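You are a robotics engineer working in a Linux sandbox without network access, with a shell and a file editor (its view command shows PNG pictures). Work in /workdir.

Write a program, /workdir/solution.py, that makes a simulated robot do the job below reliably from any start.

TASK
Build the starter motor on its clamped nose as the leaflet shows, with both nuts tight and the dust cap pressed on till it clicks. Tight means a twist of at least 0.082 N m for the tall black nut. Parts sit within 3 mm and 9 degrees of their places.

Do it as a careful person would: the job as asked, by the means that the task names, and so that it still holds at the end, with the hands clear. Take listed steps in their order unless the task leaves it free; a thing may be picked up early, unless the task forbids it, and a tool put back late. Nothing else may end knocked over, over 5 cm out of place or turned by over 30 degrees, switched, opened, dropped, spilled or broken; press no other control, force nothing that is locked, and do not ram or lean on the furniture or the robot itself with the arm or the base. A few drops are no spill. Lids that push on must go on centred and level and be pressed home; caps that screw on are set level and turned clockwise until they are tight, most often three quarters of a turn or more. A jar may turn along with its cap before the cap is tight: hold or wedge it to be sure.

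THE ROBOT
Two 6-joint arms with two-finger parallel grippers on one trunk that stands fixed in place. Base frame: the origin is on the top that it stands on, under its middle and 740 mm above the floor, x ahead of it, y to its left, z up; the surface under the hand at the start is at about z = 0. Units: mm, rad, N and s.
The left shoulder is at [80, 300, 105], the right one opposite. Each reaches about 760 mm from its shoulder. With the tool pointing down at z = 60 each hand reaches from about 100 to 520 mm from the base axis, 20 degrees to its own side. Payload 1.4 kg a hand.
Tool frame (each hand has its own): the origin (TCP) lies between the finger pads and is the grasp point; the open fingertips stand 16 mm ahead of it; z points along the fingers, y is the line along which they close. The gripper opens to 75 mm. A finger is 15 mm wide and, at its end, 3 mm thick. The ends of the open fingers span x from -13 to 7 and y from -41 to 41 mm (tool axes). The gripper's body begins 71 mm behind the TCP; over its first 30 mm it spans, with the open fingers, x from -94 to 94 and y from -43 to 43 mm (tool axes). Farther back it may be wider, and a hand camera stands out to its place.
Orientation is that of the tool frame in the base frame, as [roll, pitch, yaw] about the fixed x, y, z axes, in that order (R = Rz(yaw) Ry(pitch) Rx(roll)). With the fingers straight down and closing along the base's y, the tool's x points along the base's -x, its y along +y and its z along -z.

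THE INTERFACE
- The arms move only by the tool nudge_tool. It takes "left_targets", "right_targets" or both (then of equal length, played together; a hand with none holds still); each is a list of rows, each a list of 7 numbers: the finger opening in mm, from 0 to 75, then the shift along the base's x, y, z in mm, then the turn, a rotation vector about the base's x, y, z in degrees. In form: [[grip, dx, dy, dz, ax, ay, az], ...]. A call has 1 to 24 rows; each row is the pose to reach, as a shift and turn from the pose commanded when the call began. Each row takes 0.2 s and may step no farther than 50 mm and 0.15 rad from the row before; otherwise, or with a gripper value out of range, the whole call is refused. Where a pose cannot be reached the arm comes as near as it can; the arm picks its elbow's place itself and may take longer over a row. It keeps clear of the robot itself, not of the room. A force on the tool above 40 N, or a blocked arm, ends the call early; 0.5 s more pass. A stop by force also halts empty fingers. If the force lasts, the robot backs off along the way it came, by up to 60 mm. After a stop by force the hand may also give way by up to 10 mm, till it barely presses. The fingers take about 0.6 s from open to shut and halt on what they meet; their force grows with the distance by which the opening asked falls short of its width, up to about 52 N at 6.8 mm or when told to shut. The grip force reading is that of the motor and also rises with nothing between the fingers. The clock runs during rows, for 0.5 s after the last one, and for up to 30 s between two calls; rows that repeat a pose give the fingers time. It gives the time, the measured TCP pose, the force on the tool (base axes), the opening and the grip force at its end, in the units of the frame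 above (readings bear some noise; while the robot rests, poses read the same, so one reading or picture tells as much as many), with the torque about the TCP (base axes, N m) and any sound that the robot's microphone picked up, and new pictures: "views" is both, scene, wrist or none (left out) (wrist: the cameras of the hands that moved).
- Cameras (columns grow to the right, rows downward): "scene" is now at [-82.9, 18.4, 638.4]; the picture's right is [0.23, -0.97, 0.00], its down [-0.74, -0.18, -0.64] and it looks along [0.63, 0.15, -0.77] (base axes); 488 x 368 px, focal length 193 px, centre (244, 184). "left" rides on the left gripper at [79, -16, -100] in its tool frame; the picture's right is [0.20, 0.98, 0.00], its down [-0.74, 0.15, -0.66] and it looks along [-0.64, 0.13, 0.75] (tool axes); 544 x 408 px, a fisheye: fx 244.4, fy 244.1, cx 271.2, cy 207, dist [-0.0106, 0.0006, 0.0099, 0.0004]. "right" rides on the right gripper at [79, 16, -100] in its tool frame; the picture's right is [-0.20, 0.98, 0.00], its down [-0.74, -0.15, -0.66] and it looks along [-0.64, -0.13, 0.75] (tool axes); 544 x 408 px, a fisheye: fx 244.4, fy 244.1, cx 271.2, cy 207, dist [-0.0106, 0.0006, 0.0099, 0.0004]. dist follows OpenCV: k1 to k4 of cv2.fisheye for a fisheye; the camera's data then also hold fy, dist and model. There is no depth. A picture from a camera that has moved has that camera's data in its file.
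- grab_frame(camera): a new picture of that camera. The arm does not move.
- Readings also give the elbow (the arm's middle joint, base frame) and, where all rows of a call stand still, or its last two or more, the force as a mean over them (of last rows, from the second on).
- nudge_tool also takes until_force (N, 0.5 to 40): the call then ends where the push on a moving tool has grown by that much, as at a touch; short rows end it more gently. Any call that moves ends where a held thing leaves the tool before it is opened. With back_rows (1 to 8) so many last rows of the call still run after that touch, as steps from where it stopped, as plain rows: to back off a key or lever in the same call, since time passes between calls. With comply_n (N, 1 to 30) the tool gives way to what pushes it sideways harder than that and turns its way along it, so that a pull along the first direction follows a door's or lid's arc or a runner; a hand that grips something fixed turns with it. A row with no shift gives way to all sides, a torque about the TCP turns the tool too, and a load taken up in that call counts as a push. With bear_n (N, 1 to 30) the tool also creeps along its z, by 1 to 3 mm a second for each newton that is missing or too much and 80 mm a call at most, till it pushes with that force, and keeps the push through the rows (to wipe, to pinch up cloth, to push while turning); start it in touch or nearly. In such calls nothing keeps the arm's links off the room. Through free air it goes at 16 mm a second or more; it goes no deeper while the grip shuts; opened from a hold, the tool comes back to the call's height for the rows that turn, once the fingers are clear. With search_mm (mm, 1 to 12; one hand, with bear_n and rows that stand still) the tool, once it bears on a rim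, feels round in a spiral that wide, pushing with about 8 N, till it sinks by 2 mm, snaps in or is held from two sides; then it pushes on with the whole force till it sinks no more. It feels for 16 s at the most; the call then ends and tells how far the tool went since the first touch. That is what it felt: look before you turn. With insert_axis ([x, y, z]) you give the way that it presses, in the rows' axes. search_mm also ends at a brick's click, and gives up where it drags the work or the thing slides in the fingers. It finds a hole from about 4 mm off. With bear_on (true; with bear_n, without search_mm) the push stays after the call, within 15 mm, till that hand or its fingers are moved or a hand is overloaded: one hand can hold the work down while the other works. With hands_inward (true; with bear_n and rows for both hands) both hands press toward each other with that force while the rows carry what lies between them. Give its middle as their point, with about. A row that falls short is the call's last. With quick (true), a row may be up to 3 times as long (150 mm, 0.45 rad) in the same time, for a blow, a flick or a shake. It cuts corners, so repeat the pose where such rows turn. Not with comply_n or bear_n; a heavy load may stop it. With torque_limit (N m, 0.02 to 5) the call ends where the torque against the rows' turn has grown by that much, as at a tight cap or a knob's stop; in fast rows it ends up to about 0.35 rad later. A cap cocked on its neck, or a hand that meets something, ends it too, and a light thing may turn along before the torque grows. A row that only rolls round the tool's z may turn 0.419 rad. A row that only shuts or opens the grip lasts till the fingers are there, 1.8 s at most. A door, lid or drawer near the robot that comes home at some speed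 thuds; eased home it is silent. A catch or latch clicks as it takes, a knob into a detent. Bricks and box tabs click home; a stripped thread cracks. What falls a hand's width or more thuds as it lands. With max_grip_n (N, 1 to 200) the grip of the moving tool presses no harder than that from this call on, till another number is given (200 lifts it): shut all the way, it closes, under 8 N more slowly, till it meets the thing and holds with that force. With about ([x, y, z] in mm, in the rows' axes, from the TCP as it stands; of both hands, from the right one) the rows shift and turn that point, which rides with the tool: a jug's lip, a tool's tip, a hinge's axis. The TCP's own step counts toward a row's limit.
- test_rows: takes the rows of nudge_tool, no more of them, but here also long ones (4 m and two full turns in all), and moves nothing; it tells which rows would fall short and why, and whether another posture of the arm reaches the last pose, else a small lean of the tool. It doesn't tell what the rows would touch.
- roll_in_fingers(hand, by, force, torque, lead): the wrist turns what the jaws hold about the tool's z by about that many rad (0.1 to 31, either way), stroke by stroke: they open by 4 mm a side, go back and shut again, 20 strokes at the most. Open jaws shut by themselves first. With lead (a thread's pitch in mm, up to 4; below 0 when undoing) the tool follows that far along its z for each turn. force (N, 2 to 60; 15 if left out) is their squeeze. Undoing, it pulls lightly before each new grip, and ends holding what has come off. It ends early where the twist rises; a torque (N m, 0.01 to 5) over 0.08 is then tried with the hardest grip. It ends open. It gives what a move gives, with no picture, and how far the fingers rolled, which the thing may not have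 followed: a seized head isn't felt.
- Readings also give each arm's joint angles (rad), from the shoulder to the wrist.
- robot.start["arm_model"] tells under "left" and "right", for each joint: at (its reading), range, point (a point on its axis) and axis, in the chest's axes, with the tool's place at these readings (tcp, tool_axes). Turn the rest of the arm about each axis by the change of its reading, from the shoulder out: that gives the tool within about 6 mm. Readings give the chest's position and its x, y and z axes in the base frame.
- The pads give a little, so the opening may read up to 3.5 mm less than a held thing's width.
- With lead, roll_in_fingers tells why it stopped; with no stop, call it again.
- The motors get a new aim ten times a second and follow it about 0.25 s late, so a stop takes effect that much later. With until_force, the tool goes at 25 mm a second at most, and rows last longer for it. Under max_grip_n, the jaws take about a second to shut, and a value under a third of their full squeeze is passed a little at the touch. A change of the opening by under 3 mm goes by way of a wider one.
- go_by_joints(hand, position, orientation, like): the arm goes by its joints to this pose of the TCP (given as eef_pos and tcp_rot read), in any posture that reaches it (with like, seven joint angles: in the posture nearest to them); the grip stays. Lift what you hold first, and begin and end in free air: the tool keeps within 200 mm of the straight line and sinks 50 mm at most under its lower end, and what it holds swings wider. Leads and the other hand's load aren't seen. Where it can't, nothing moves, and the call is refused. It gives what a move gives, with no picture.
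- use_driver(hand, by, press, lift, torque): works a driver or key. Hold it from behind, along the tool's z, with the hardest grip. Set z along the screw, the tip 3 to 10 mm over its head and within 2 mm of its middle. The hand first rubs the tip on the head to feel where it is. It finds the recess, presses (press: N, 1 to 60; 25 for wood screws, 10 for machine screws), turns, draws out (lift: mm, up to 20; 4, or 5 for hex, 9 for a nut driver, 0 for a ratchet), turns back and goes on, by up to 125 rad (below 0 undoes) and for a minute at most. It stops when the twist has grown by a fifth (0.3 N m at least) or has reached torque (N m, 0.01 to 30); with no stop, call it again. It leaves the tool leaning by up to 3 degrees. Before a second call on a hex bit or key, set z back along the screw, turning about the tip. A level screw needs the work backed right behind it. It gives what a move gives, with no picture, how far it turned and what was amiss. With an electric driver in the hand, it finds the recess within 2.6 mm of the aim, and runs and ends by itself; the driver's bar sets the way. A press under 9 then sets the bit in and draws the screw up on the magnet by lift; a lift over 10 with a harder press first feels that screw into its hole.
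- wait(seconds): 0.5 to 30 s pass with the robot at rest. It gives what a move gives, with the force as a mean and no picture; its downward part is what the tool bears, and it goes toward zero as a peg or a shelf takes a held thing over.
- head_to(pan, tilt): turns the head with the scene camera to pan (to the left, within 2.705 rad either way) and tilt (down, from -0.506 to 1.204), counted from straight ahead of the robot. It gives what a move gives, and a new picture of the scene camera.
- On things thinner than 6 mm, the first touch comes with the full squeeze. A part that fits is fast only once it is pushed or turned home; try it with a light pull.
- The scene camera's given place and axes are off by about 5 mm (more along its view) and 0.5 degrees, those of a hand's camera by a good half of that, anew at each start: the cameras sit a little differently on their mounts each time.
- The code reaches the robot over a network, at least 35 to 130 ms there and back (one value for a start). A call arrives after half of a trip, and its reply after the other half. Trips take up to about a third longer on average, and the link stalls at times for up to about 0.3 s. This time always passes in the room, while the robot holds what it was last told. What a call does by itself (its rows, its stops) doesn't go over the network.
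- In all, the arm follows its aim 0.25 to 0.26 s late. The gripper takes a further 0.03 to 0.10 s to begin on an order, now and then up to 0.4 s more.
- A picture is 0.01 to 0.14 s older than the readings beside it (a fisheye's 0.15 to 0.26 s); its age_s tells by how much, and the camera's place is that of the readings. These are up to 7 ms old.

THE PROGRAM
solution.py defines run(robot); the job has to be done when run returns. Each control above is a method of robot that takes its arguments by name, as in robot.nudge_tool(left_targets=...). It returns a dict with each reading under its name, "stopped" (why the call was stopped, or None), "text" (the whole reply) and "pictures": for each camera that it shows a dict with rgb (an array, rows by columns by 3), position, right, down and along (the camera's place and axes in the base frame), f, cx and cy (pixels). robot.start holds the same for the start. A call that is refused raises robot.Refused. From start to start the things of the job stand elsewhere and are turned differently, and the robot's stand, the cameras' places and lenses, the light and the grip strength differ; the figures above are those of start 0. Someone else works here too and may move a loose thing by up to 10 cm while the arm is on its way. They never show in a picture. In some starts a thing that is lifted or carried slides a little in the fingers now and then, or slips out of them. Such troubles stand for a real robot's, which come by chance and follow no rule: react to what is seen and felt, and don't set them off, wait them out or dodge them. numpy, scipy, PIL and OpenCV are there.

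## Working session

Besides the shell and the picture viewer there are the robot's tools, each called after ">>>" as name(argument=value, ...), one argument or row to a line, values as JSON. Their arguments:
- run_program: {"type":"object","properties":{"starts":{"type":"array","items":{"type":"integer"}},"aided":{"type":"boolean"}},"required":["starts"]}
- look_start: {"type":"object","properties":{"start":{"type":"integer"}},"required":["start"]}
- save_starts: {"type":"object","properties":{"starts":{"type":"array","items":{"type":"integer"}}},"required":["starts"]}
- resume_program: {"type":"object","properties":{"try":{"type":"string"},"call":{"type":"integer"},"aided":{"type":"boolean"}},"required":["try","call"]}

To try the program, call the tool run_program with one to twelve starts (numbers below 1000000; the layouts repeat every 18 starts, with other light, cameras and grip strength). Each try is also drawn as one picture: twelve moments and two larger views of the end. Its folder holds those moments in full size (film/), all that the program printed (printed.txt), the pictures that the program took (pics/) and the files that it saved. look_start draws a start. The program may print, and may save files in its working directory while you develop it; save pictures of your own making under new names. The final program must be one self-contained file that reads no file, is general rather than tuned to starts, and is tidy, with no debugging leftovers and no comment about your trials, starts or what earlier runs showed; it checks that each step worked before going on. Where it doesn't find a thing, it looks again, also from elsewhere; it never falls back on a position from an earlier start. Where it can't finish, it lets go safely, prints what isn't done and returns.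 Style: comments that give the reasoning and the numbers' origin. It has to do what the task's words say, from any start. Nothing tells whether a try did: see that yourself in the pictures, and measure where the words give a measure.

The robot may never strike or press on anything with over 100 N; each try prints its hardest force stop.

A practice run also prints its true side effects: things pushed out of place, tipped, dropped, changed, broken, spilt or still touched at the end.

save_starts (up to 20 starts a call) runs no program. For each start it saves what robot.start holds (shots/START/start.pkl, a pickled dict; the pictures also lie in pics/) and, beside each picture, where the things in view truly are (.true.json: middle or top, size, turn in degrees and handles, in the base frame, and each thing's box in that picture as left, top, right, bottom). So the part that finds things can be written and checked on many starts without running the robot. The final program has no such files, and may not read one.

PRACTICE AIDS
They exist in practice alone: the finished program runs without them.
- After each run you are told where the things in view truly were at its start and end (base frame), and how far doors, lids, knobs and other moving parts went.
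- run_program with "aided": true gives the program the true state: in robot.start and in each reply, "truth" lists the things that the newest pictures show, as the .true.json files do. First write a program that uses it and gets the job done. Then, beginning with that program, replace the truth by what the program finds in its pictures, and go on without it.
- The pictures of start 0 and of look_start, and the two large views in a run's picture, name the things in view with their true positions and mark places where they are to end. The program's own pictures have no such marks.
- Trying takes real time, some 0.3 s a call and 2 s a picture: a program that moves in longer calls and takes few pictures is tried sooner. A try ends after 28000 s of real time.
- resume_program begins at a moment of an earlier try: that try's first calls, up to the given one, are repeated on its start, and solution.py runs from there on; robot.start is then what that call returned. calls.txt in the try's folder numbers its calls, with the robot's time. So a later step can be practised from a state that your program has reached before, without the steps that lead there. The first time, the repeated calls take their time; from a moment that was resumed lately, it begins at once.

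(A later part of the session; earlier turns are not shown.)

```bash
cd /workdir/dev; cat src/c_parts.py src/d_views.py
```

```text
# ---------------------------------------------------------------------------------------------
# The parts. Sizes and colours were measured in close pictures. Each stands on z = 0 the way up
# that it goes in.
# ---------------------------------------------------------------------------------------------
class Kind:
    """What a part looks like.

    paint:    the ranges of lightness, warmth and greenness (see TONES) of its telling colours
    share:    how much of the part shows that colour, at the least
    clarity:  how clear its outline is; polished round sides mirror the bench and fade into it
    level:    the height at which the colour lies, if not half way up
    symmetry: how often it repeats round its axis; 0 if it is round
    rack:     what it is laid out on, and how high"""

    def __init__(self, name, prisms, paint=None, share=0.65, clarity=1.0, level=None, symmetry=0, rack=None):
        self.name, self.prisms, self.symmetry, self.rack = name, prisms, symmetry, rack
        self.paint, self.share, self.clarity = paint, share, clarity
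        corners = np.vstack([prism.corners for prism in prisms])
        self.hull = corners[ConvexHull(corners).vertices]
        self.height = corners[:, Z].max()
        self.radius = length(corners[:, :2]).max()
        self.middle = np.array([0, 0, self.height / 2])
        self.mark = self.middle if level is None else np.array([0, 0, level])
        self.size = length(corners - self.middle).max()
        self.skin = np.vstack([prism.skin() for prism in prisms])

    def painted(self, tones, glow=0.0):
        return np.any([cv2.inRange(np.float32(tones), low, high + (0, glow, 0))
                       for low, high in np.reshape(self.paint, (-1, 3, 2)).swapaxes(1, 2)], 0)

    def rests(self):
        """The ways that it can rest on the bench, with its colour over the origin; usual ones first."""
        poses = [shift(z=self.rack[1])] if self.rack else []
        poses.append(np.eye(4))
        if self.height > 1.5 * self.radius and self is not NOSE:
            for roll in [0] + [np.pi / 2] * (self.symmetry == 2):
                lying = turn(Y, np.pi / 2) @ turn(Z, roll) @ shift(*-self.mark)
                poses.append(shift(z=-apply(lying, self.hull)[:, Z].min()) @ lying)
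        return poses


BRUSH_ANGLES = np.array([45, 135, 225, 315]) * DEG
BRUSH_HOLDER = [((12.2, 24.5), (4.45, 5.75)), ((12.2, 24.5), (-5.75, -4.45)), ((23.2, 24.5), (-4.45, 4.45))]
HEXAGON = [(6.9 * np.cos(angle), 6.9 * np.sin(angle), 0) for angle in np.arange(6) * 60 * DEG]

PEG = Kind("peg", [Prism(5.5, 0, 14), Prism(2.5, 14, 17)])
GASKET_REST = Kind("gasket rest", [Prism(rectangle((-46, 46), (-20, 20)), 0, 11)])
HOLDER = Kind("armature holder", [Prism(rectangle((-30, 30), (-30, 30)), 0, 32, [5.1])],
              [(-0.25, 0.4), (0.5, 0.9), (0, 0.1)], level=32, symmetry=4)
NOSE = Kind("nose", [Prism(rectangle((-62, 62), (-45, 45)), 0, 6), Prism(30, 6, 22),
                     Prism(24, 22, 48, [5.1], show_foot=False), Prism(flange(28.6, 8.3), 44, 50, [14]),
                     Prism(19.2, 50, 53, [14]), Prism(15, 48, 53, [13.2], show_rim=False),
                     *(Prism([stud], 50, 144) for stud in at_studs(2.75))],
            [(-1.3, -0.1), (-0.45, -0.15), (-0.06, 0.01)], share=0.1, level=6, symmetry=2)
LARGE_BEARING = Kind("large black bearing", [Prism(12.85, 0.2, 9.9, [5.4], [7.2, 10.7])],
                     [(-1.4, 0.5), (-0.035, 0.09), (-0.04, -0.004)], share=0.45, level=9)
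GASKET = Kind("green starter gasket", [Prism(flange(28.1, 7.6), 0, 2, [20.6, *at_studs(3.4)])],
              [(-1, 0.5), (-0.3, 0.4), (0.15, 0.7)], symmetry=2, rack=(GASKET_REST, 11))
ARMATURE = Kind("starter armature", [Prism(4.7, 0, 27), Prism(14, 27, 71, show_rim=False),
                                     Prism(18.7, 35.4, 58.7), Prism(9.9, 72, 86, show_foot=False),
                                     Prism(6, 86, 87, show_foot=False), Prism(3.75, 87, 107, show_foot=False)],
                [(-1.3, 0.6), (0.3, 1.4), (-0.35, -0.1)], share=0.4, clarity=0.7, level=66)
CAN = Kind("black magnet can", [Prism(27, 0, 50, [20.3])], [(-4, -0.6), (-0.15, 0.1), (-0.08, 0.08)], share=0.55)
PLATE = Kind("brown brush plate", [Prism(flange(28.6, 7.7), 0, 3, [11, *at_studs(3.3)]),
                                   *(Prism(rectangle(*wall, angle), 3, 9, spacing=3)
                                     for angle in BRUSH_ANGLES for wall in BRUSH_HOLDER)],
             [(-1.2, 0.1), (0.4, 1.1), (-0.12, 0.15)], share=0.5, symmetry=2)
BRUSH = Kind("carbon brush", [Prism(rectangle((-5.9, 5.9), (-3.9, 3.9)), 0, 14.8)],
             [(-1.9, -0.3), (0.075, 0.26), (-0.08, 0)], share=0.45, symmetry=2)
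RED_WASHER = Kind("red thrust washer", [Prism(8.9, 0, 2, [4.25])],
                  [(-0.9, 0.3), (0.35, 1), (-0.5, -0.17)], rack=(PEG, 14))
COVER = Kind("alloy end cover", [Prism(28.5, 0, 19, [4.7]), Prism(flange(28.5, 9), 19, 23, [4.7, *at_studs(3.3)]),
                                 Prism(13.5, 23, 26.5, [11.6])],
             [(0.08, 0.9), (0, 0.11), (-0.03, 0.01)], level=23, symmetry=2)
SMALL_BEARING = Kind("small blue bearing", [Prism(10.85, 0.2, 8.9, [4.3], [6.2, 8.65])],
                     [(-0.6, 0.5), (-0.9, -0.1), (-0.16, -0.03)], share=0.4, level=9)
WASHER = Kind("steel stud washer", [Prism(8.35, 0, 2, [3.5])],       # over wood it looks warmer
              [[(-0.1, 1), (0.04, 0.25), (-0.03, 0.02)], [(0.05, 1), (0.003, 0.04), (-0.03, 0.002)]],
              share=0.45, clarity=0.8, rack=(PEG, 14))
NUT = Kind("tall black nut", [Prism(HEXAGON, 0, 11, [3.15])],
           [(-3, -0.5), (-0.16, 0.06), (-0.07, 0.04)], share=0.45, symmetry=6)
CAP = Kind("orange dust cap", [Prism(16.4, 0, 13.5)], [(-1.6, 0.3), (0.95, 2.6), (-0.14, 0.25)])
BARE_METAL = (LARGE_BEARING, COVER, WASHER)


class Thing:
    def __init__(self, kind, pose):
        self.kind, self.pose = kind, pose

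    @property
    def middle(self):
        return apply(self.pose, self.kind.middle)

    @property
    def lying(self):
        return bool(tilt_of(self.pose) > 0.8)

    @property
    def fallen(self):
        """Whether it lies on its side or is off its rack."""
        return self.lying or bool(self.kind.rack and self.pose[Z, 3] < 8)

    @property
    def skin(self):
        return apply(self.pose, self.kind.skin)

    def turned(self, move):
        return Thing(self.kind, self.pose @ about(self.kind.middle, move))

    def distance(self, points):
        points = apply(inverse(self.pose), points)
        return np.min([prism.distance(points) for prism in self.kind.prisms], 0)


# ---------------------------------------------------------------------------------------------
# Pictures, and calibration on the bench top
# ---------------------------------------------------------------------------------------------
MAP_LOW, MAP_HIGH = np.array([-96.0, -720.0]), np.array([768.0, 720.0])    # all within reach
# Lightness, warmth (red over blue) and greenness, from the logarithms of red, green and blue.
# Shading and exposure change only the first; a colour cast adds a constant to the others.
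TONES = np.float32([[1 / 3, 1 / 3, 1 / 3], [1, 0, -1], [-0.5, 1, -0.5]])


def map_grid(cell, z=0.0):
    """The middles of the map's cells, indexed by x, then y."""
    xs, ys = (np.arange(low + cell / 2, high, cell) for low, high in zip(MAP_LOW, MAP_HIGH))
    return np.stack(np.broadcast_arrays(xs[:, None], ys, z), -1)


def blur(image, sigma):
    image = np.asarray(image, np.float32)
    if sigma < 8:
        return cv2.GaussianBlur(image, (0, 0), sigma)
    small = cv2.resize(image, None, fx=0.25, fy=0.25, interpolation=cv2.INTER_AREA)
    return cv2.resize(blur(small, sigma / 4), image.shape[1::-1])


def grown(mask, cells):
    """The mask, grown by so many cells or, below zero, shrunk."""
    disc = cv2.getStructuringElement(cv2.MORPH_ELLIPSE, (2 * abs(cells) + 1,) * 2)
    return (cv2.dilate if cells > 0 else cv2.erode)(mask.astype(np.uint8), disc) > 0


def sample(image, pixels, how=cv2.INTER_LINEAR):
    """The image's values at a 2-D array of pixel positions; zero outside it."""
    return cv2.remap(image, pixels.astype(np.float32), None, how)


def camera_pose(picture):
    pose = shift(*picture["position"])
    axes = np.array([picture[axis] for axis in ("right", "down", "along")]).T
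    pose[:3, :3] = Rotation.from_matrix(axes).as_matrix()
    return pose


def edge_field(rgb):
    """The direction across the picture's edges as (cos, sin) of twice its angle, times up to 100
    for a clear edge. In clutter it averages to nothing."""
    image = blur(rgb, 0.6)
    across, down = (cv2.Sobel(image, -1, *order, scale=1 / 8) for order in ((1, 0), (0, 1)))
    energy = (across ** 2 + down ** 2).sum(2)
    field = np.dstack([(across ** 2 - down ** 2).sum(2), 2 * (across * down).sum(2)])
    return (100 * field / (cv2.dilate(energy, np.ones((3, 3))) + 40)[..., None]).astype(np.int8)


class View:
    """A hand camera's picture and the best estimate of where it was taken."""

    def __init__(self, picture, model, gap):
        self.rgb = np.ascontiguousarray(picture["rgb"])
        self.lens, self.model, self.gap = Lens(picture), model, gap
        self.read = solve_joints(model.nominal_base, camera_pose(picture) @ inverse(model.nominal_mount))
        self.pose = model.camera(self.read)
        self.hand = hand_solids(gap, model.nominal_mount)[:4]
        self.clear = self.clear_pixels(margin=6).astype(np.uint8)
        self.tones = self.bench = None
        self.edges = edge_field(self.rgb)

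    @property
    def eye(self):
        return self.pose[:3, 3]

    @property
    def tool(self):
        return self.pose @ inverse(self.model.mount())

    def project(self, points):
        return self.lens.project(apply(inverse(self.pose), points))

    def clear_pixels(self, margin):
        """The pixels inside the image circle that the hand doesn't cover."""
        step = 4
        rows, columns = self.rgb.shape[:2]
        pixels = np.stack(np.meshgrid(np.arange(1.5, columns, step), np.arange(1.5, rows, step)), -1)
        mount = self.model.mount()
        far = apply(mount, 500 * self.lens.rays(pixels.reshape(-1, 2)))
        covered = np.any([solid.hides(far, mount[:3, 3]) for solid in self.hand], 0)
        covered = covered.reshape(pixels.shape[:2]) | (length(pixels - self.lens.centre) > columns / 2)
        return ~grown(np.kron(covered, np.ones((step, step), bool)), margin)

    def sees(self, points):
        pixels = self.project(points).reshape(1, -1, 2)
        return sample(self.clear, pixels, cv2.INTER_NEAREST).reshape(np.shape(points)[:-1]) > 0

    def raw_tones(self):
        return cv2.transform(np.log(blur(self.rgb, 0.8) + 4), TONES)

    def find_bench(self, tint):
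        """Marks the pixels that show bare bench, and restates the tones as against the bench's.

        The bench's warmth varies by about 0.015; that of the greyest part lies 0.06 above it."""
        tones = self.raw_tones() - np.float32([0, *tint])
        bench = (self.clear > 0) & (abs(tones[..., 1]) < 0.035) & (abs(tones[..., 2]) < 0.02)
        tones[..., 0] -= np.median(tones[bench if bench.sum() > 500 else self.clear > 0, 0])
        bench = grown(bench & (abs(tones[..., 0] + 0.15) < 0.5), -1)[..., None]
        tones -= blur(tones * bench, 20) / (blur(bench[..., 0], 20)[..., None] + 0.01)
        self.tones = tones.astype(np.float16)
        self.bench = (self.clear > 0) & (abs(tones + (0.1, 0, 0)) < (0.35, 0.04, 0.025)).all(2)

    def ground_pixels(self, cell, z=0.0):
        """Where the map's cells show in the picture, and how many mm a pixel spans there."""
        coarse = map_grid(6, z)
        size = ((MAP_HIGH - MAP_LOW)[::-1] / cell).round().astype(int)
        grain = length(coarse - self.eye) ** 2 / max(self.eye[Z] - z, 1) / self.lens.focal[0]
        return (cv2.resize(self.project(coarse).astype(np.float32), size),
                cv2.resize(grain.astype(np.float32), size))

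    def texture(self, cell, rough):
        """The bench's mottling seen from straight above, and its sharpness (zero if unseen).

        A rough match may use the low things on the bench too, which show from farther off."""
        bench = grown(self.bench, -1)
        mask = grown(grown(bench, 24), -24) & self.clear if rough else grown(grown(bench, 3), -6)
        pixels, grain = self.ground_pixels(cell)
        seen = (sample(mask.astype(np.uint8), pixels, cv2.INTER_NEAREST) > 0) & (grain < 1.9 * cell)
        tones = self.tones.astype(np.float32).clip(-0.3, 0.3)
        shade = sample(blur(tones[..., 0] - tones[..., 1], 0.4 * cell / grain.min()), pixels) * seen
        fine, broad = (blur(shade, sigma) / (blur(seen, sigma) + 1e-4) for sigma in (0.9, 4.5))
        return (128 + 900 * (fine - broad) * seen).clip(0, 255).astype(np.uint8), seen / grain


def best_match(image, patch):
    """The offset of the patch from the middle of the image, in cells; None if it isn't there."""
    scores = cv2.matchTemplate(image, patch, cv2.TM_CCOEFF_NORMED)
    i, j = np.unravel_index(scores.argmax(), scores.shape)
    if scores[i, j] < 0.62 or min(i, j) == 0 or max(i, j) == len(scores) - 1:
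        return None
    near = scores[i - 1:i + 2, j - 1:j + 2].astype(float)
    twist = (near[0, 0] + near[2, 2] - near[0, 2] - near[2, 0]) / 4
    curvature = np.array([[near[:, 1] @ (1, -2, 1), twist], [twist, near[1] @ (1, -2, 1)]])
    if np.linalg.det(curvature) < 0.05 * np.trace(curvature) ** 2 + 1e-9:       # a mere line
        return None
    slope = np.array([near[2, 1] - near[0, 1], near[1, 2] - near[1, 0]]) / 2
    return np.array([i, j]) - len(scores) // 2 - np.linalg.solve(curvature, slope)


def match_textures(views, cell, search):
    """Spots of the bench seen in two views: the two views' numbers and the rays to each spot."""
    half, reach = 13, round(search / cell)
    spots = np.argwhere(np.ones(map_grid(cell * half).shape[:2])) * half
    images, sharpness = [], []
    for view in views:
        image, sharp = view.texture(cell, rough=search > 20)
        whole = cv2.blur(np.float32(sharp > 0), (2 * half + 1,) * 2) > 0.85
        images.append(np.pad(image, half + reach, constant_values=128))
        sharpness.append((sharp * whole)[spots[:, 0], spots[:, 1]])
    pairs, cells = [], []
    for spot, sharp in zip(spots, np.transpose(sharpness)):
        first, *others = np.argsort(-sharp)[:max(1, np.count_nonzero(sharp))]
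        window = tuple(slice(start, start + 2 * (half + reach) + 1) for start in spot)
        for other in others:
            offset = best_match(images[other][window], images[first][window][reach:-reach, reach:-reach])
            if offset is not None:
                pairs.append((first, other))
                cells.append((spot, spot + offset))
    pairs = np.array(pairs, int).reshape(-1, 2)
    ground = np.pad(MAP_LOW + (np.reshape(cells, (-1, 2, 2)) + 0.5) * cell, ((0, 0), (0, 0), (0, 1)))
    poses = np.array([view.pose for view in views])[pairs]
    return pairs, np.einsum("nkji,nkj->nki", poses[..., :3, :3], ground - poses[..., :3, 3])


def calibrate(views, passes):
    """Adjusts the arms' errors and the views' places till they agree on the bench's mottling.

    Each pass gives the size of a cell, how far to search and the error to expect of a match."""
    models = list(dict.fromkeys(view.model for view in views))
    priors = [model.errors for model in models]
    size = len(ArmModel.USUAL)
    shared = np.arange(size * len(models)).reshape(-1, size)
    own = shared.size + np.arange(6 * len(views)).reshape(-1, 6)
    unknowns = np.zeros(shared.size + own.size)
    information = np.eye(len(unknowns))
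    effects = np.zeros((len(views), 6, len(unknowns)))
    for cell, search, error in passes:
        for view, effect, columns in zip(views, effects, own):
            effect[:, np.r_[shared[models.index(view.model)], columns]] = view.model.camera_doubt(view.read)
        pairs, rays = match_textures(views, cell, search)
        if len(pairs) < 6:
            break
        for tolerance in np.geomspace(max(search / 2, error), error, 7):
            poses = np.array([view.pose for view in views])[pairs]
            sight = np.einsum("nkij,nkj->nki", poses[..., :3, :3], rays)
            sight *= -poses[..., Z, 3:] / sight[..., Z:]
            ground = poses[..., :2, 3] + sight[..., :2]
            misses = ground[:, 0] - ground[:, 1]
            slide = np.eye(3)[:2] - sight[..., :2, None] / sight[..., Z:, None] * (0, 0, 1)
            slopes = np.zeros((len(pairs), 2, len(views), 6))
            for end, sign in enumerate((1, -1)):
                slopes[np.arange(len(pairs)), :, pairs[:, end]] = sign * np.concatenate(
                    [slide[:, end], np.cross(sight[:, end, None], slide[:, end])], -1)
            weights = np.repeat(1 / error / (1 + (length(misses) / tolerance) ** 2), 2)
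            slopes = slopes.reshape(len(weights), -1) * weights[:, None]
            effect = effects.reshape(-1, len(unknowns))
            information = np.eye(len(unknowns)) + effect.T @ (slopes.T @ slopes) @ effect
            gradient = unknowns + effect.T @ (slopes.T @ (misses.ravel() * weights))
            unknowns -= np.linalg.solve(information, gradient)
            for model, prior, columns in zip(models, priors, shared):
                model.errors = prior + model.doubt @ unknowns[columns]
            for view, columns in zip(views, own):
                view.pose = view.model.camera(view.read, ArmModel.SCATTER * unknowns[columns])
    for model, columns in zip(models, shared):
        model.doubt = model.doubt @ np.linalg.cholesky(inverse(information)[np.ix_(columns, columns)])


def bench_tint(views):
    """The bench's warmth and greenness in one camera: it fills most of the space before the robot."""
    ground = map_grid(12).reshape(-1, 3)
    ground = ground[(abs(ground[:, :2] - (290, 0)) < (150, 300)).all(1)]
    tones = [sample(view.raw_tones(), view.project(ground)[None])[0, view.sees(ground)] for view in views]
    return np.median(np.vstack(tones), 0)[1:]
```

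```bash
cd /workdir/dev; cat src/e_fit.py src/f_find.py
```

```text
# ---------------------------------------------------------------------------------------------
# Fitting outlines to pictures
# ---------------------------------------------------------------------------------------------
def unhidden(points, eye, solids, pose):
    """Which of the points the eye sees past some solids."""
    points, eye = apply(inverse(pose), points), apply(inverse(pose), eye)
    sight = unit(points - eye)
    seen = np.ones(len(points), bool)
    for solid in solids:
        middle, size = (solid.low + solid.high) / 2, length(solid.high - solid.low) / 2
        near = np.flatnonzero(seen & ((sight @ (middle - eye)) ** 2 > length(middle - eye) ** 2 - size ** 2))
        if len(near):
            seen[near] = ~solid.hides(points[near], eye)
    return seen


def in_sight(view, points, things):
    """Which of the points show in the view, a good millimetre clear of the fingers' outline."""
    pixels = view.project(points)
    seen = (length(pixels - view.lens.centre) < view.rgb.shape[1] / 2 - 8) & (
        abs(pixels[:, Y] - len(view.rgb) / 2) < len(view.rgb) / 2 - 4)
    for side in (-1.2, 1.2):
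        seen[seen] = unhidden(points[seen], view.eye, view.hand, view.tool @ shift(0.6, side, 0.6))
    for thing in things:
        seen[seen] = unhidden(points[seen], view.eye, thing.kind.prisms, thing.pose)
    return seen


def visible_edges(view, things, others):
    points, directions = [], []
    for thing in things:
        for prism in thing.kind.prisms:
            at, along = prism.edges(apply(inverse(thing.pose), view.eye))
            points.append(apply(thing.pose, at))
            directions.append(along @ thing.pose[:3, :3].T)
    points, directions = np.vstack(points), np.vstack(directions)
    seen = in_sight(view, points, [*things, *others])
    return points[seen], directions[seen]


def picture_normals(view, points, directions):
    pixels = view.project(points)
    return pixels, unit(view.project(points + 0.01 * directions) - pixels)[..., ::-1] * (1, -1)


def scan(things, views, shifts, others=(), own_only=False):
    """How well the things' outlines lie on edges (1 at best) for each of these shifts. With
    own_only, what runs within three pixels of the others' outlines is left out."""
    total, count = np.zeros(len(shifts)), 5
    for view in views:
        points, directions = visible_edges(view, things, others)
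        keep = np.arange(len(points)) % (1 + len(points) // 400) == 0
        if own_only:
            keep &= KDTree(view.project(visible_edges(view, others, ())[0])).query(view.project(points))[0] > 3
        points, directions = points[keep], directions[keep]
        if len(points):
            pixels, normals = picture_normals(view, points, directions)
            across, down = normals.T
            # Lines that fall together in the picture count as one.
            weights = 1 / KDTree(pixels).query_ball_point(pixels, 2, return_length=True)
            field = sample(np.float32(view.edges), view.project(points + shifts[:, None])) / 100
            total += (field[..., 0] * (across ** 2 - down ** 2) + field[..., 1] * 2 * across * down) @ weights
            count += weights.sum()
    return total / count


def best_pose(kind, poses, views, shifts, others, tolls=0.0):
    """Of these poses under these shifts, the one that scores best after its toll."""
    scores = np.array([scan([Thing(kind, pose)], views, shifts, others) for pose in poses])
    i, j = np.unravel_index((scores - tolls).argmax(), scores.shape)
    return shift(*shifts[j]) @ poses[i]


def score(things, views, others, own_only=False):
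    return scan(things, views, np.zeros((1, 3)), others, own_only)[0]


def disc(radius, step):
    """A square grid of level shifts within a radius, the nearest first."""
    line = step * np.arange(-int(radius / step), int(radius / step) + 1)
    shifts = np.array(block(line, line, [0.0]))
    return shifts[np.argsort(length(shifts), kind="stable")][:np.sum(length(shifts) <= radius + 1e-6)]


def nearest_edges(image, pixels, normals, window):
    """How far along each normal the most likely edge lies, and its contrast."""
    steps = np.arange(-window - 1, window + 1.01, 0.5)
    profiles = sample(image, pixels[:, None] + normals[:, None] * steps[:, None], cv2.INTER_CUBIC)
    slopes = length(profiles[:, 2:] - profiles[:, :-2])
    before, here, after = slopes[:, :-2], slopes[:, 1:-1], slopes[:, 2:]
    merit = np.sqrt(here) * (here >= before) * (here >= after) * np.exp(-(steps[2:-2] / window) ** 2)
    best = np.arange(len(pixels)), merit.argmax(1)
    fraction = (before - after)[best] / ((before + after - 2 * here)[best] - 1e-6) / 4
    return steps[2:-2][best[1]] + fraction.clip(-0.5, 0.5), here[best] * (merit[best] > 0)


def fit(things, views, centre, freedom, others=(), start=(0, 0, 0), windows=(3, 2.5, 2, 1.5, 1.5)):
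    """The rigid move that lays the things' outlines on the pictures' edges.

    The columns of freedom are the shifts and turns about the centre that count as one sigma.
    The search begins at the shift start."""
    def move_by(step):
        return about(centre, from_vector(step))

    step = np.r_[start, 0, 0, 0]
    begun = [Thing(thing.kind, move_by(step) @ thing.pose) for thing in things]
    outlines = [(view, np.float32(view.rgb), *visible_edges(view, begun, others)) for view in views]
    for window in windows:
        rows = [np.zeros((0, 8))]
        move = move_by(step) @ shift(*-np.array(start))
        for view, image, points, directions in outlines:
            if len(points):
                points = apply(move, points)
                pixels, normals = picture_normals(view, points, directions @ move[:3, :3].T)
                by_shift = ((view.project(points[:, None] + 0.01 * np.eye(3)) - pixels[:, None])
                            @ normals[..., None])[..., 0] / 0.01
                slopes = np.c_[by_shift, np.cross(points - centre - step[:3], by_shift)]
                offsets, contrast = nearest_edges(image, pixels, normals, window)
                rows.append(np.c_[slopes, offsets + slopes @ step, contrast])
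        rows = np.vstack(rows)
        slopes, offsets, contrast = rows[:, :6], rows[:, 6], rows[:, 7]
        for _ in range(3):
            misses = (offsets - slopes @ step) / (0.4 * window)
            weights = contrast / np.hypot(contrast, 15) / (1 + misses ** 2)
            system = slopes @ freedom * weights[:, None]
            step = freedom @ np.linalg.solve(system.T @ system + np.eye(freedom.shape[1]),
                                             system.T @ (offsets * weights))
    return move_by(step)


def settle(thing, views, radius, others, any_turn):
    """Moves a thing that rests on the bench to where, nearby, it fits the views best."""
    nearest = min(length(view.eye - thing.middle) for view in views)
    shifts = disc(radius, nearest / 220)
    upright = tilt_of(thing.pose) < 0.1
    period = 2 * np.pi / max(1, thing.kind.symmetry if upright else 1)
    turnable = thing.kind.symmetry or not upright
    count = int(np.ceil(period * thing.kind.size * 50 / nearest + 2)) if any_turn and turnable else 1
    turns = about(apply(thing.pose, thing.kind.mark), turn(Z, np.arange(count) * period / count))
    thing.pose = best_pose(thing.kind, turns @ thing.pose, views, shifts, others)
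    for _ in range(2):
        freedom = np.diag([3, 3, 0, 0, 0, 0.3 * bool(turnable)])
        thing.pose = fit([thing], views, thing.middle, freedom, others, windows=(2.5, 2, 1.5)) @ thing.pose


# ---------------------------------------------------------------------------------------------
# Finding the parts, and whatever else stands on the bench
# ---------------------------------------------------------------------------------------------
# A part's likeness is mostly 0.35 to 0.8, and down to 0.2 where it is far off or half hidden; that
# of other things is mostly under 0.15, and up to 0.35 for some parts of the other kit. Whatever is
# found is looked at again from close by before it is touched.
LIKELY, FOUND, CERTAIN = 0.15, 0.2, 0.45


def footprints(things, cell, margin):
    mask = np.zeros(map_grid(cell).shape[:2], np.uint8)
    for thing in things:
        cells = (apply(thing.pose, thing.kind.hull)[:, :2] - MAP_LOW) / cell
        cv2.fillConvexPoly(mask, cv2.convexHull(cells[:, ::-1].astype(np.int32)), 1)
    return grown(mask, int(np.ceil(margin / cell)))


def support(spot, things):
    """The height of what a part at this spot rests on: the nose's foot, the holder or the bench."""
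    tops = [thing.kind.prisms[0].top for thing in things
            if thing.kind in (NOSE, HOLDER) and thing.distance([*spot[:2], 1]) < 0]
    return max(tops, default=0)


def paint_share(thing, views, others, glow=0.0):
    kind = thing.kind
    inner = apply(thing.pose, 0.75 * kind.skin[::1 + len(kind.skin) // 150] + 0.25 * kind.mark)
    shown = [kind.painted(sample(np.float32(view.tones), view.project(inner)[None]), glow)
             [0, in_sight(view, inner, others)] for view in views]
    shown = np.concatenate(shown)
    return shown.sum() / (len(shown) + 1)


def likeness(thing, views, others):
    """Settles the thing on the pictures and tells how well outline and colour agree with them."""
    kind = thing.kind
    settle(thing, views, 1 + kind.size / 2.7, others, any_turn=True)
    return score([thing], views, others) / kind.clarity * min(1, paint_share(thing, views, others) / kind.share) ** 2


def shows(thing, view, others):
    """Whether a close view bears the thing out. From so low down, bare metal has no colour of its
    own, and beside the motor's copper and brass all else looks warmer."""
    kind = thing.kind
    return score([thing], [view], others) > FOUND * kind.clarity and (
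        kind in BARE_METAL or paint_share(thing, [view], others, glow=0.12) > 0.13)


def colour_spots(kind, views, z, allowed):
    """Where the views agree on a patch of the part's colour and size at this height, best first."""
    cell = 2 if kind.radius < 15 else 6
    votes, weights = 0, 0.05
    for view in views:
        pixels, grain = view.ground_pixels(cell, z)
        weight = sample(view.clear, pixels, cv2.INTER_NEAREST) / grain ** 2
        votes = votes + weight * sample(np.float32(kind.painted(view.tones)), pixels)
        weights = weights + weight
    radius = np.sqrt(ConvexHull(kind.hull[:, :2]).volume / np.pi) / cell
    line = np.arange(-int(1.6 * radius), int(1.6 * radius) + 1)
    out = np.hypot(line, line[:, None]) / radius
    inside, around = out <= 1, (out > 1.15) & (out < 1.6)
    patch = cv2.filter2D(votes / weights, -1, inside / inside.sum() - around / around.sum()) * allowed
    peaks = np.argwhere((patch == cv2.dilate(patch, np.uint8(inside))) & (patch > 0.25 * kind.share))
    return MAP_LOW + (peaks[np.argsort(-patch[tuple(peaks.T)])] + 0.5) * cell


def find(kind, count, views, known, strangers=()):
    """Up to so many parts of a kind that aren't among the known things, of which the nose is first.

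    It takes a clearer likeness at the points given as strangers, which lie on other things, and
    far from the nose: its own parts are laid out round it, those of the other kit farther off."""
    cell = 2 if kind.radius < 15 else 6
    taken = footprints([thing for thing in known if thing.kind.paint and thing.kind not in (NOSE, HOLDER)], cell, 2)
    mounts = (abs(abs(map_grid(cell)[..., :2]) - SHOULDER[:2]) < (60, 110)).all(2)      # with their bolts
    allowed = ~taken & ~mounts & (length(map_grid(cell) - known[0].middle) < 600 if known else True)
    found = {}
    for rest in kind.rests():
        for spot in colour_spots(kind, views, apply(rest, kind.mark)[Z], allowed)[:count + 11]:
            thing = Thing(kind, shift(*spot, support(spot, known)) @ rest)
            others = [other for other in known if length(other.middle - thing.middle) < 3 * other.kind.size]
            probes = apply(thing.pose, (kind.skin[::1 + len(kind.skin) // 12] + kind.mark) / 2)
            nearest = sorted(views, key=lambda view: length(view.eye - thing.middle))
            clear = list(itertools.islice((view for view in nearest
                                           if in_sight(view, probes, others).mean() > 0.7), 4))
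            merit = likeness(thing, clear, others) if clear else 0
            merit -= 0.2 * (length(np.reshape(strangers, (-1, 3))[:, :2] - spot) < 10).any()
            merit -= 0.12 * bool(known and length(spot - known[0].middle[:2]) > 430)
            rivals = [other for other in found if length(other.middle - thing.middle) < 1.3 * kind.size]
            if merit > max([LIKELY] + [found[other] for other in rivals]):
                found = {thing: merit, **{other: found[other] for other in found if other not in rivals}}
            if sum(merit > CERTAIN for merit in found.values()) >= count:
                return sorted(found, key=found.get)[-count:]
    return sorted(found, key=found.get)[-count:]


def clutter(views, known):
    """Points on whatever else stands on the bench, such as the leaflets, the other kit and the
    arms' posts, and points where it is bare.

    Space is free where views see the bench through it. The wooden racks are low, so above them
    wood counts as bench. Beyond the bench's edge nothing stands."""
    cell = 6
    low = [np.float32(view.bench) for view in views]
    high = [np.float32(view.bench | grown(HOLDER.painted(view.tones), 2)) for view in views]
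    points, filled = [], None
    for z in (0, 5, 10, 20, *range(30, 300, 15)):
        free, seen = 0, 0.3
        for view, bench in zip(views, low if z < 10 else high):
            pixels, grain = view.ground_pixels(cell, z)
            free = free + sample(bench, pixels) / grain
            seen = seen + sample(view.clear, pixels, cv2.INTER_NEAREST) / grain
        if filled is None:
            top = np.zeros(free.shape, np.uint8)
            cv2.fillConvexPoly(top, cv2.convexHull(np.argwhere(grown(free > 0.5 * seen, -2))[:, ::-1]), 1)
            by_robot = length(abs(map_grid(cell)[..., :2]) - SHOULDER[:2]) < 130
            filled = grown(top, -1) & ~footprints(known, cell, 5) & ~by_robot
            bare = map_grid(cell)[grown(free > 0.5 * seen, -2) & grown(top, -12)]
        filled &= grown(grown(free < 0.12 * seen, 1), -1)
        points.append(map_grid(cell, z)[filled & ~grown(filled, -1)])
    posts = [Prism([(*SHOULDER[:2] * (1, side), 40)], 0, 140).skin() for side in (1, -1)]
    return np.vstack(points[1:] + posts), bare
```

```bash
cd /workdir/dev; cat src/g_arm.py src/h_plan.py
```

```text
# ---------------------------------------------------------------------------------------------
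# Moving an arm
# ---------------------------------------------------------------------------------------------
PARK = np.array([0.3, -0.75, 1.75, 1.3, 0, 0])      # the left arm, folded back over its own side
JOINT_RESERVE = 0.04    # the commands lie up to 0.02 rad from the readings and must stay in range


class Trouble(Exception):
    """A step went wrong; another try may work."""


class GiveUp(Exception):
    """The job can't be finished."""


class Arm:
    """One arm: its readings turned into the map's frame, its moves and its camera."""

    def __init__(self, robot, side):
        self.robot, self.side, self.reply = robot, side, robot.start
        self.model = ArmModel(side, inverse(self.read_pose) @ camera_pose(robot.start["pictures"][side]))
        self.mirror = np.ones(6) if side == "left" else np.array([-1, 1, 1, 1, -1, -1])
        self.aim = self.read_pose       # what it would read at rest if nothing were in its way
        self.grip = 75.0                # the opening last asked for
        self.held = None                # the thing in the fingers, in tool axes
        self.width = 0.0                # how wide it is between them
        self.first_sight = None         # the first view in which it sat there as it does now
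        self.correction = np.eye(4)     # what the last picture of the motor added to the model
        self.tint = None
        self.snapped = False            # whether a snap was heard since it last took something
        self.barred = []                # tool poses that bring the robot too near itself
        self.neighbour = None           # points on the other arm, which is parked while this one works

    def reading(self, name):
        return self.reply[f"{self.side}_{name}"]

    @property
    def gap(self):
        return self.reading("finger_gap")

    @property
    def gripping(self):
        """Whether the fingers are on what they closed on; their pads give by up to 3.5 mm."""
        return -4.5 < self.gap - self.width < 2

    @property
    def read_pose(self):
        roll, pitch, yaw = self.reading("tcp_rot")
        return shift(*self.reading("eef_pos")) @ turn(Z, yaw) @ turn(Y, pitch) @ turn(X, roll)

    @property
    def joints(self):
        return self.model.true_joints(solve_joints(self.model.nominal_base, self.read_pose))

    @property
    def pose(self):
        return self.correction @ chain(self.model.base(), self.joints)[6]

    @property
    def load(self):
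        """The held thing in the map's frame."""
        return Thing(self.held.kind, self.pose @ self.held.pose)

    def solve(self, pose):
        return solve_joints(self.model.base(), pose)

    def limits(self):
        """The joints' usable range. It is their readings that are limited."""
        offsets = self.model.errors[ArmModel.OFFSET]
        return JOINT_MIN + offsets + JOINT_RESERVE, JOINT_MAX + offsets - JOINT_RESERVE

    def margin(self, joints):
        low, high = self.limits()
        return np.nan_to_num(np.minimum(joints - low, high - joints).min(-1), nan=-1.0)

    def look(self):
        view = View(self.robot.grab_frame(camera=self.side)["pictures"][self.side], self.model, self.gap)
        view.pose = self.correction @ view.pose
        if self.tint is not None:
            view.find_bench(self.tint)
        return view

    def targets(self, aims, grip):
        """A row to each of the poses, which are given as read. A turn may go on past 180 degrees."""
        rows = np.insert(difference(np.array(aims), self.aim) / np.repeat([1, DEG], 3), 0, grip, 1)
        for before, row in zip(rows[:, 4:], rows[1:, 4:]):
            row -= 360 * unit(row) * (length(row - before) > 180)
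        return {f"{self.side}_targets": rows.tolist()}

    def send(self, aims, **options):
        """Runs the rows; tells why they were stopped, if they were."""
        for first in range(0, len(aims), 24):
            some = aims[first:first + 24]
            self.reply = self.robot.nudge_tool(**self.targets(some, self.grip), **options)
            self.snapped |= any(sound in str(self.reply.get("heard")) for sound in ("snap", "click"))
            short = "out of reach" in self.reply["text"]
            self.aim = self.read_pose if self.reply["stopped"] or short or "bear_n" in options else some[-1]
            if short:
                raise Trouble(f"the {self.side} arm fell short")
            if self.reply["stopped"]:
                return self.reply["stopped"]
        return None

    def as_read(self, joints):
        if np.isnan(joints).any():
            raise Trouble(f"a place is beyond the {self.side} arm")
        return chain(self.model.nominal_base, self.model.read_joints(joints))[6]

    def line(self, poses, speed, turn_rate=0.4):
        """Rows that lead straight from pose to pose, at so many mm and rad a second."""
        aims = [self.aim]
        for pose in poses:
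            way = difference(self.as_read(self.solve(inverse(self.correction) @ pose)), aims[-1])
            count = 1 + int(max(length(way[:3]) / speed, length(way[3:]) / turn_rate) / 0.2)
            aims += [moved(aims[-1], way * (i + 1) / count) for i in range(count)]
        return aims[1:]

    def glide(self, aims, share):
        """A move through free air. Friction and the load leave the hand some millimetres off;
        the share of that which would come again the next time is allowed for."""
        stopped = self.send(aims + aims[-1:] * 2)
        if stopped:
            raise Trouble(stopped.split(" (the")[0].split(";")[0])
        self.aim = moved(self.aim, share * difference(self.read_pose, self.aim))

    def slide(self, *poses):
        aims = self.line(poses, 60)
        self.glide(aims, 0.5)
        if self.read_pose[Z, 3] > aims[-1][Z, 3] + 2.5:     # it may have come to rest on something
            self.aim = shift(z=1) @ aims[-1]

    def reach(self, pose):
        for _ in range(5):
            self.slide(pose)
            if (abs(difference(pose, self.pose)[:3]) < (1.2, 1.2, 0.8)).all():
                break

    def push(self, pose, **options):
        """A slow move that may meet something. The arm gives way at 2.3 N a millimetre."""
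        aims = self.line([pose], 25)
        return self.send(aims + aims[-1:] * 2, **options)

        self.grip = float(np.clip(opening, 0, 75))
        self.send([self.aim] * 2)

    def close_on(self, width):
        self.width = width
        self.set_grip(width - 10)

    def check_grip(self):
        if not self.gripping:
            raise Trouble(f"the {self.held.kind.name} has left the fingers")

    def parked_skin(self):
        """Points a good way round its links and its hand when it is parked."""
        frames = chain(self.model.base(), PARK * self.mirror)
        corners = np.vstack([frames[1:5, :3, 3], apply(frames[6], [[-60, 0, -100], [60, 0, -100], [0, 0, -20]])])
        spine = np.linspace(corners[:-1], corners[1:], 8).reshape(-1, 1, 3)
        return (spine + 60 * unit(np.array(block(*[(-1, 0, 1)] * 3)))).reshape(-1, 3)

    def clearance(self, joints, points, gap, held=None):
        """How near the hand, what it holds and the forearm come to the points, at each posture.
        What is farther back than the fingers counts as a little larger, and keeps off the bench too."""
        solids = hand_solids(gap, self.model.nominal_mount)
        body = np.vstack([solid.corners for solid in solids[2:]])
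        points = np.vstack([points, self.neighbour])
        result = []
        for frames in chain(self.model.base(), joints):
            tool = frames[6]
            near = points[length(points - apply(tool, [0, 0, -110])) < 260]
            local = apply(inverse(tool), near)
            distances = [solid.distance(local) - spare for solid, spare in zip(solids, (0, 0, 1, 5, 5))]
            distances.append(apply(tool, body)[:, Z] - 5)
            if held:
                distances.append(held.distance(local))
            for end, start in frames[[[2, 3], [3, 4]], :3, 3]:      # links, some 35 mm in radius
                along = ((near - start) @ (end - start) / length(end - start) ** 2).clip(0, 1)
                distances.append(length(near - start - np.outer(along, end - start)) - 42)
            result.append(np.concatenate(distances).min())
        return np.array(result)

    def raised(self, joints, height):
        """The posture with the tool at least that high. Where the wrist's range ends, it leans."""
        pose = chain(self.model.base(), joints)[6]
        lifted = self.solve(shift(z=max(0, height - pose[Z, 3])) @ pose)
        if np.isnan(lifted).any():
            return joints - (0, max(0, height - pose[Z, 3]) / 500, 0, 0, 0, 0)
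        return lifted.clip(*self.limits())

    def path(self, corners):
        """Postures from corner to corner, each within a row's reach of the one before."""
        path = []
        for start, end in zip(corners, corners[1:]):
            tools = chain(self.model.base(), np.linspace(start, end, 21))[:, 6]
            steps = difference(tools[1:], tools[:-1])
            rows = 20 * max(length(steps[:, :3]).max() / 36, length(steps[:, 3:]).max() / 0.13)
            path += list(np.linspace(start, end, 1 + int(np.ceil(rows - 1e-3)))[1:])
        return np.array(path or corners[-1:])

    def routes(self, goal, points):
        """Ways to a posture: first those that keep well clear of the points, from the lowest up."""
        start = self.joints
        ends = chain(self.model.base(), np.array([start, goal]))[:, 6, :3, 3]
        narrow = []
        for drawn_in, height in itertools.product((False, True), (0, 90, 140, 190, 230, 280)):
            corners = [start, self.raised(start, height), self.raised(goal, height), goal]
            if drawn_in:
                corners[2:2] = [np.r_[joints[0], (joints[1:4] + PARK[1:4]) / 2, joints[4:]]
                                for joints in corners[1:3]]
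            path = self.path(corners)
            probes = np.vstack(np.linspace(np.vstack([start, path[:-1]]), path, 4)[1:])
            tools = chain(self.model.base(), probes)[:, 6]
            bulk = np.vstack([[0, 0, 16], *([self.held.skin] if self.held else [])])
            room = np.minimum(self.clearance(probes, points, max(self.grip, self.gap), self.held),
                              (tools[:, Z, :3] @ bulk.T).min(1) + tools[:, Z, 3])
            # The arm cuts corners by up to 15 mm at speed, but begins and ends exactly.
            spare = (room - np.minimum(20, length(tools[:, None, :3, 3] - ends).min(1) / 4)).min()
            if spare > 0:
                yield path
            else:
                narrow.append((0.2 * len(narrow) - spare, path))
        yield from (path for _, path in sorted(narrow, key=lambda way: way[0]))

    def allows(self, postures, grip=0):
        """Whether the robot, which keeps clear of itself, would go through these."""
        aims = [self.as_read(joints) for joints in postures[::-1 - len(postures) // 25][::-1]]
        return "fall short" not in self.robot.test_rows(**self.targets(aims, max(grip, self.grip)))["text"]

    def travel(self, goal, points):
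        self.correction = np.eye(4)
        path = next(filter(self.allows, self.routes(goal, points)), None)
        if path is None:
            raise Trouble(f"the {self.side} arm finds no way")
        self.glide([self.as_read(joints) for joints in path], 0.7)

    def bars(self, tools):
        """Which of the tool poses are much like one that is barred."""
        return np.any([length(difference(tools, pose) / np.repeat([10, 0.1], 3)) < 1 for pose in self.barred], 0)

    def may_go(self, high, low, grip):
        """Whether the hand may come down from one pose to the other, with room to either side."""
        around = shift(*disc(6, 6).T)
        postures = [*np.linspace(self.joints, self.solve(high), 8)[1:-1],
                    *self.solve(around @ high), *self.solve(around @ low)]
        return self.allows([joints for joints in postures if self.margin(joints) > -0.01], grip)


# ---------------------------------------------------------------------------------------------
# The leaflet's steps, and how to hold each part
# ---------------------------------------------------------------------------------------------
HOVER = 30      # from this high over its grasp the hand looks at a part
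APPROACH = 12   # from this high over the first thing that a part can meet it looks at the motor
PECK = 4        # a try goes from so far over a rim to so far under it; a miss presses with 9 N
THREAD = 6.0    # a nut slides down its stud till it is this high over its washer


class Step:
    """One part and its place.

    seat:   its pose on the nose
    rim:    how high over the seat it is when it has to slip onto or into something
    width:  its width between the fingers, and tip: how high up it their ends come
    leans:  the hand's leans that suit it, in degrees, the best first
    let_go: how high over the seat it is let go, where the hand can't follow it down
    above:  how high over the seat it has to pass something else on its way to the rim
    swerve: how far outward it keeps till it is nearly down at the rim"""

    def __init__(self, kind, seat, rim, width, tip, leans=(25, 32, 18, 40, 10), let_go=0.0, above=0, swerve=0):
        self.kind, self.seat, self.rim, self.width, self.tip = kind, seat, rim, width, tip
        self.leans, self.let_go, self.swerve = leans, let_go, swerve
        self.lookout = rim + APPROACH + 8 * (kind is BRUSH)      # the shaft would hide a brush
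        self.arrival = max(self.lookout, above + APPROACH)
        self.flanged = kind.radius > STUD
        self.opening = min(75, max(width, 12) + 12)
        self.releasing = width + 4

    def grasp(self, lean, heading, tip):
        """The tool's pose on the part, whose axis passes amid what the pads cover of it."""
        hand = hand_pose(0, lean * DEG)
        if not -40 < lean < 50:
            grip = min(tip + 5.5, self.kind.height - 3)
            return turn(Z, heading * DEG) @ shift(z=grip) @ hand @ shift(z=-12)
        # The finger's lowest corner dips so far into the part's outline; its end is 12 mm wide.
        dip, slope = min(6, self.kind.prisms[0].top - tip) if tip < 10 else 6, np.tan(abs(lean) * DEG)
        behind = (min(12 * np.cos(lean * DEG), dip / (slope + 1e-9)) - dip * slope) / 2 - 0.7
        side = 1 if lean >= 0 else -1
        return turn(Z, heading * DEG) @ shift(-side * behind, 0, tip) @ hand @ shift(-6 * side, 0, -16)

    def grasps(self, fallen, rough):
        """Each grasp with what speaks against it.

        The fingers keep off the ears of a flange. A part that has fallen over is taken at a slant,
        and so can be turned upright; a thin one that is off its rack, by the fingers' very ends.
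        Rough grasps will do to move a part about on the bench."""
        leans, headings, tip = self.leans, (0, 15, -15, 28, -28) if self.flanged else (0,), self.tip
        if fallen and self.kind.rack:
            leans, tip = (18, 10, 25, 32) + (0, -12, 40, -24) * rough, 0
        elif fallen:
            leans = (50, 57) * (rough or self.kind is ARMATURE) + (70, 90, -90, -70, 115, -57, -50) * rough
        elif rough:
            leans = (25, 32, 18, 40, 10, 47, 0, -12, -24, -33)
        if rough and self.kind is BRUSH:
            headings = (0, 90)
        return [(0.15 * rank + abs(np.sin(2 * heading * DEG)) / 3, self.grasp(lean, heading, tip))
                for rank, lean in enumerate(leans) for heading in headings]


# The heights follow from the parts' sizes: the studs end at 144, the armature's shaft at 140,
# its commutator at 119 and its core at 92. A brush slides down the commutator into its holder.
# With the large bearing, the hand goes so deep that it clears the studs only at these few leans.
STEEP = (18, 25, 10, 32, 40)    # from higher up, a flat part's place shows better
STEPS = [
    Step(LARGE_BEARING, shift(z=48), rim=5, width=26, tip=5.5, leans=(15, 13, -24, -18), let_go=1),
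    Step(GASKET, shift(z=50), rim=94, width=56.2, tip=-4, let_go=30),
    Step(ARMATURE, shift(z=33), rim=25, width=37.4, tip=42),
    Step(CAN, shift(z=52), rim=39.7, width=54, tip=36, above=88),
    Step(PLATE, shift(z=102), rim=42, width=57.2, tip=-0.5),
    *(Step(BRUSH, turn(Z, angle) @ shift(15.9, 0, 105), rim=6, width=7.8, tip=9,
           leans=(18, 25, 10, 32, 3), swerve=6) for angle in BRUSH_ANGLES),
    Step(RED_WASHER, shift(z=120), rim=20, width=17.8, tip=-4, leans=STEEP, let_go=7),
    Step(COVER, shift(z=105), rim=20, width=57, tip=7, above=35),
    Step(SMALL_BEARING, shift(z=128), rim=12, width=22, tip=2.5, let_go=1),
    *(Step(WASHER, shift(x, 0, 128), rim=16, width=16.7, tip=-4, leans=STEEP, let_go=7) for x in (STUD, -STUD)),
    *(Step(NUT, shift(x, 0, 130 + THREAD), rim=14 - THREAD, width=12, tip=3) for x in (STUD, -STUD)),
    Step(CAP, shift(z=128), rim=9, width=32.8, tip=4),
]

# A way to carry a thing. The hand, open by gap, comes down from the pose hover and takes it at the
# pose pick; in closing, the jaws turn it by skew. Later it comes down from the pose arrival to the
# pose place. That is at the thing's seat, unless a stopover is given.
Plan = namedtuple("Plan", "cost step arm grasp thing gap skew hover pick arrival place stopover",
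                  defaults=[None] * 8)


def cheapest_first(plans):
    return sorted((plan for plan in plans if plan.cost < np.inf), key=lambda plan: plan.cost)


def finger_height(tools, gap):
    """The height of the fingers' lowest corner."""
    return tools[..., Z, 3] + 16 * tools[..., Z, Z] - abs(tools[..., Z, :2]) @ (6, gap / 2)


def tool_poses(thing, grasp, gap):
    """The tool's pose for each turn in which the thing looks the same, kept out of the bench."""
    count = thing.kind.symmetry or 24
    tools = thing.pose @ turn(Z, np.arange(count) * 2 * np.pi / count) @ grasp
    return shift(z=np.maximum(0, -finger_height(tools, gap))) @ tools


def easiest(plan, thing, lead_in, gap, points):
    """The tool pose on the thing to which the arm can best come down the lead-in, and its cost."""
    tools = tool_poses(thing, plan.grasp, gap)
    low, high = plan.arm.solve(tools), plan.arm.solve(lead_in @ tools)
    margin = np.minimum(plan.arm.margin(low), plan.arm.margin(high))
    askew = abs(tools[:, Z, Y])
    costs = 0.02 / (abs(margin) + 0.01) + 0.2 * low[:, 4] ** 2 + 0.1 * low[:, 5] ** 2 + 4 * askew
    body = tools[:, :2] @ np.c_[block((-94, 60), (-44, 44), [-90]), np.ones(4)].T
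    costs += 0.02 * (110 - length(abs(body.swapaxes(1, 2)) - SHOULDER[:2]).min(1)).clip(0)      # near a post
    costs[(margin < 0) | (askew > 0.3) | (tools[:, Z, Z] > 0) | plan.arm.bars(tools)] = np.inf
    best = np.inf, tools[0]
    for i in np.argsort(costs):
        if costs[i] >= best[0]:
            break
        room = plan.arm.clearance(np.array([low[i], high[i]]), points, gap).min()
        cost = costs[i] + 4 / (min(abs(room), 10) + 1) - 4 / 11
        if room > 0 and cost < best[0]:
            best = cost, tools[i]
    return best


def with_pick(plans, thing, points):
    """Those of the plans whose hand can get at the thing."""
    skews = [(0, np.eye(4))]
    if thing.kind in (BRUSH, NUT):      # the jaws square these up, and either end may be the top
        skews += [(0, turn(X, np.pi))] if thing.lying else [(0.8, turn(Z, 0.4)), (0.8, turn(Z, -0.4))]
    found = []
    for plan, (risk, skew) in itertools.product(plans, skews):
        for toll, gap in ((0, plan.step.opening), (2, plan.step.opening - 7)):
            cost, pick = easiest(plan, thing.turned(skew), shift(z=HOVER), gap, points)
            if cost < np.inf:
                cost += plan.cost + toll + risk
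                found.append(plan._replace(cost=cost, thing=thing, gap=gap, skew=skew,
                                           hover=shift(z=HOVER) @ pick, pick=pick))
                break
    return cheapest_first(found)


def with_seat(plans, nose, points):
    """Those of the plans whose hand can bring its part home. The fingertips may land beside it."""
    found = []
    for plan in plans:
        step = plan.step
        low, high = nose.pose @ step.seat @ shift([0, step.swerve], 0, [step.let_go, step.arrival])
        local = apply(inverse(low), points)
        landing = (length(local[:, :2]) < step.kind.radius + 18) & (local[:, Z] < step.tip + 1)
        cost, place = easiest(plan, Thing(step.kind, low), high @ inverse(low), step.releasing, points[~landing])
        found.append(plan._replace(cost=plan.cost + cost, arrival=high @ inverse(low) @ place, place=place))
    return cheapest_first(found)


def with_stopover(plans, stopover, points):
    """Those of the plans whose hand can put its part down like this."""
    found = []
    for plan in plans:
        cost, place = easiest(plan, stopover, shift(z=HOVER), plan.step.opening, points)
        found.append(plan._replace(cost=plan.cost + cost, arrival=shift(z=HOVER) @ place, place=place,
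                                   stopover=stopover))
    return cheapest_first(found)
```

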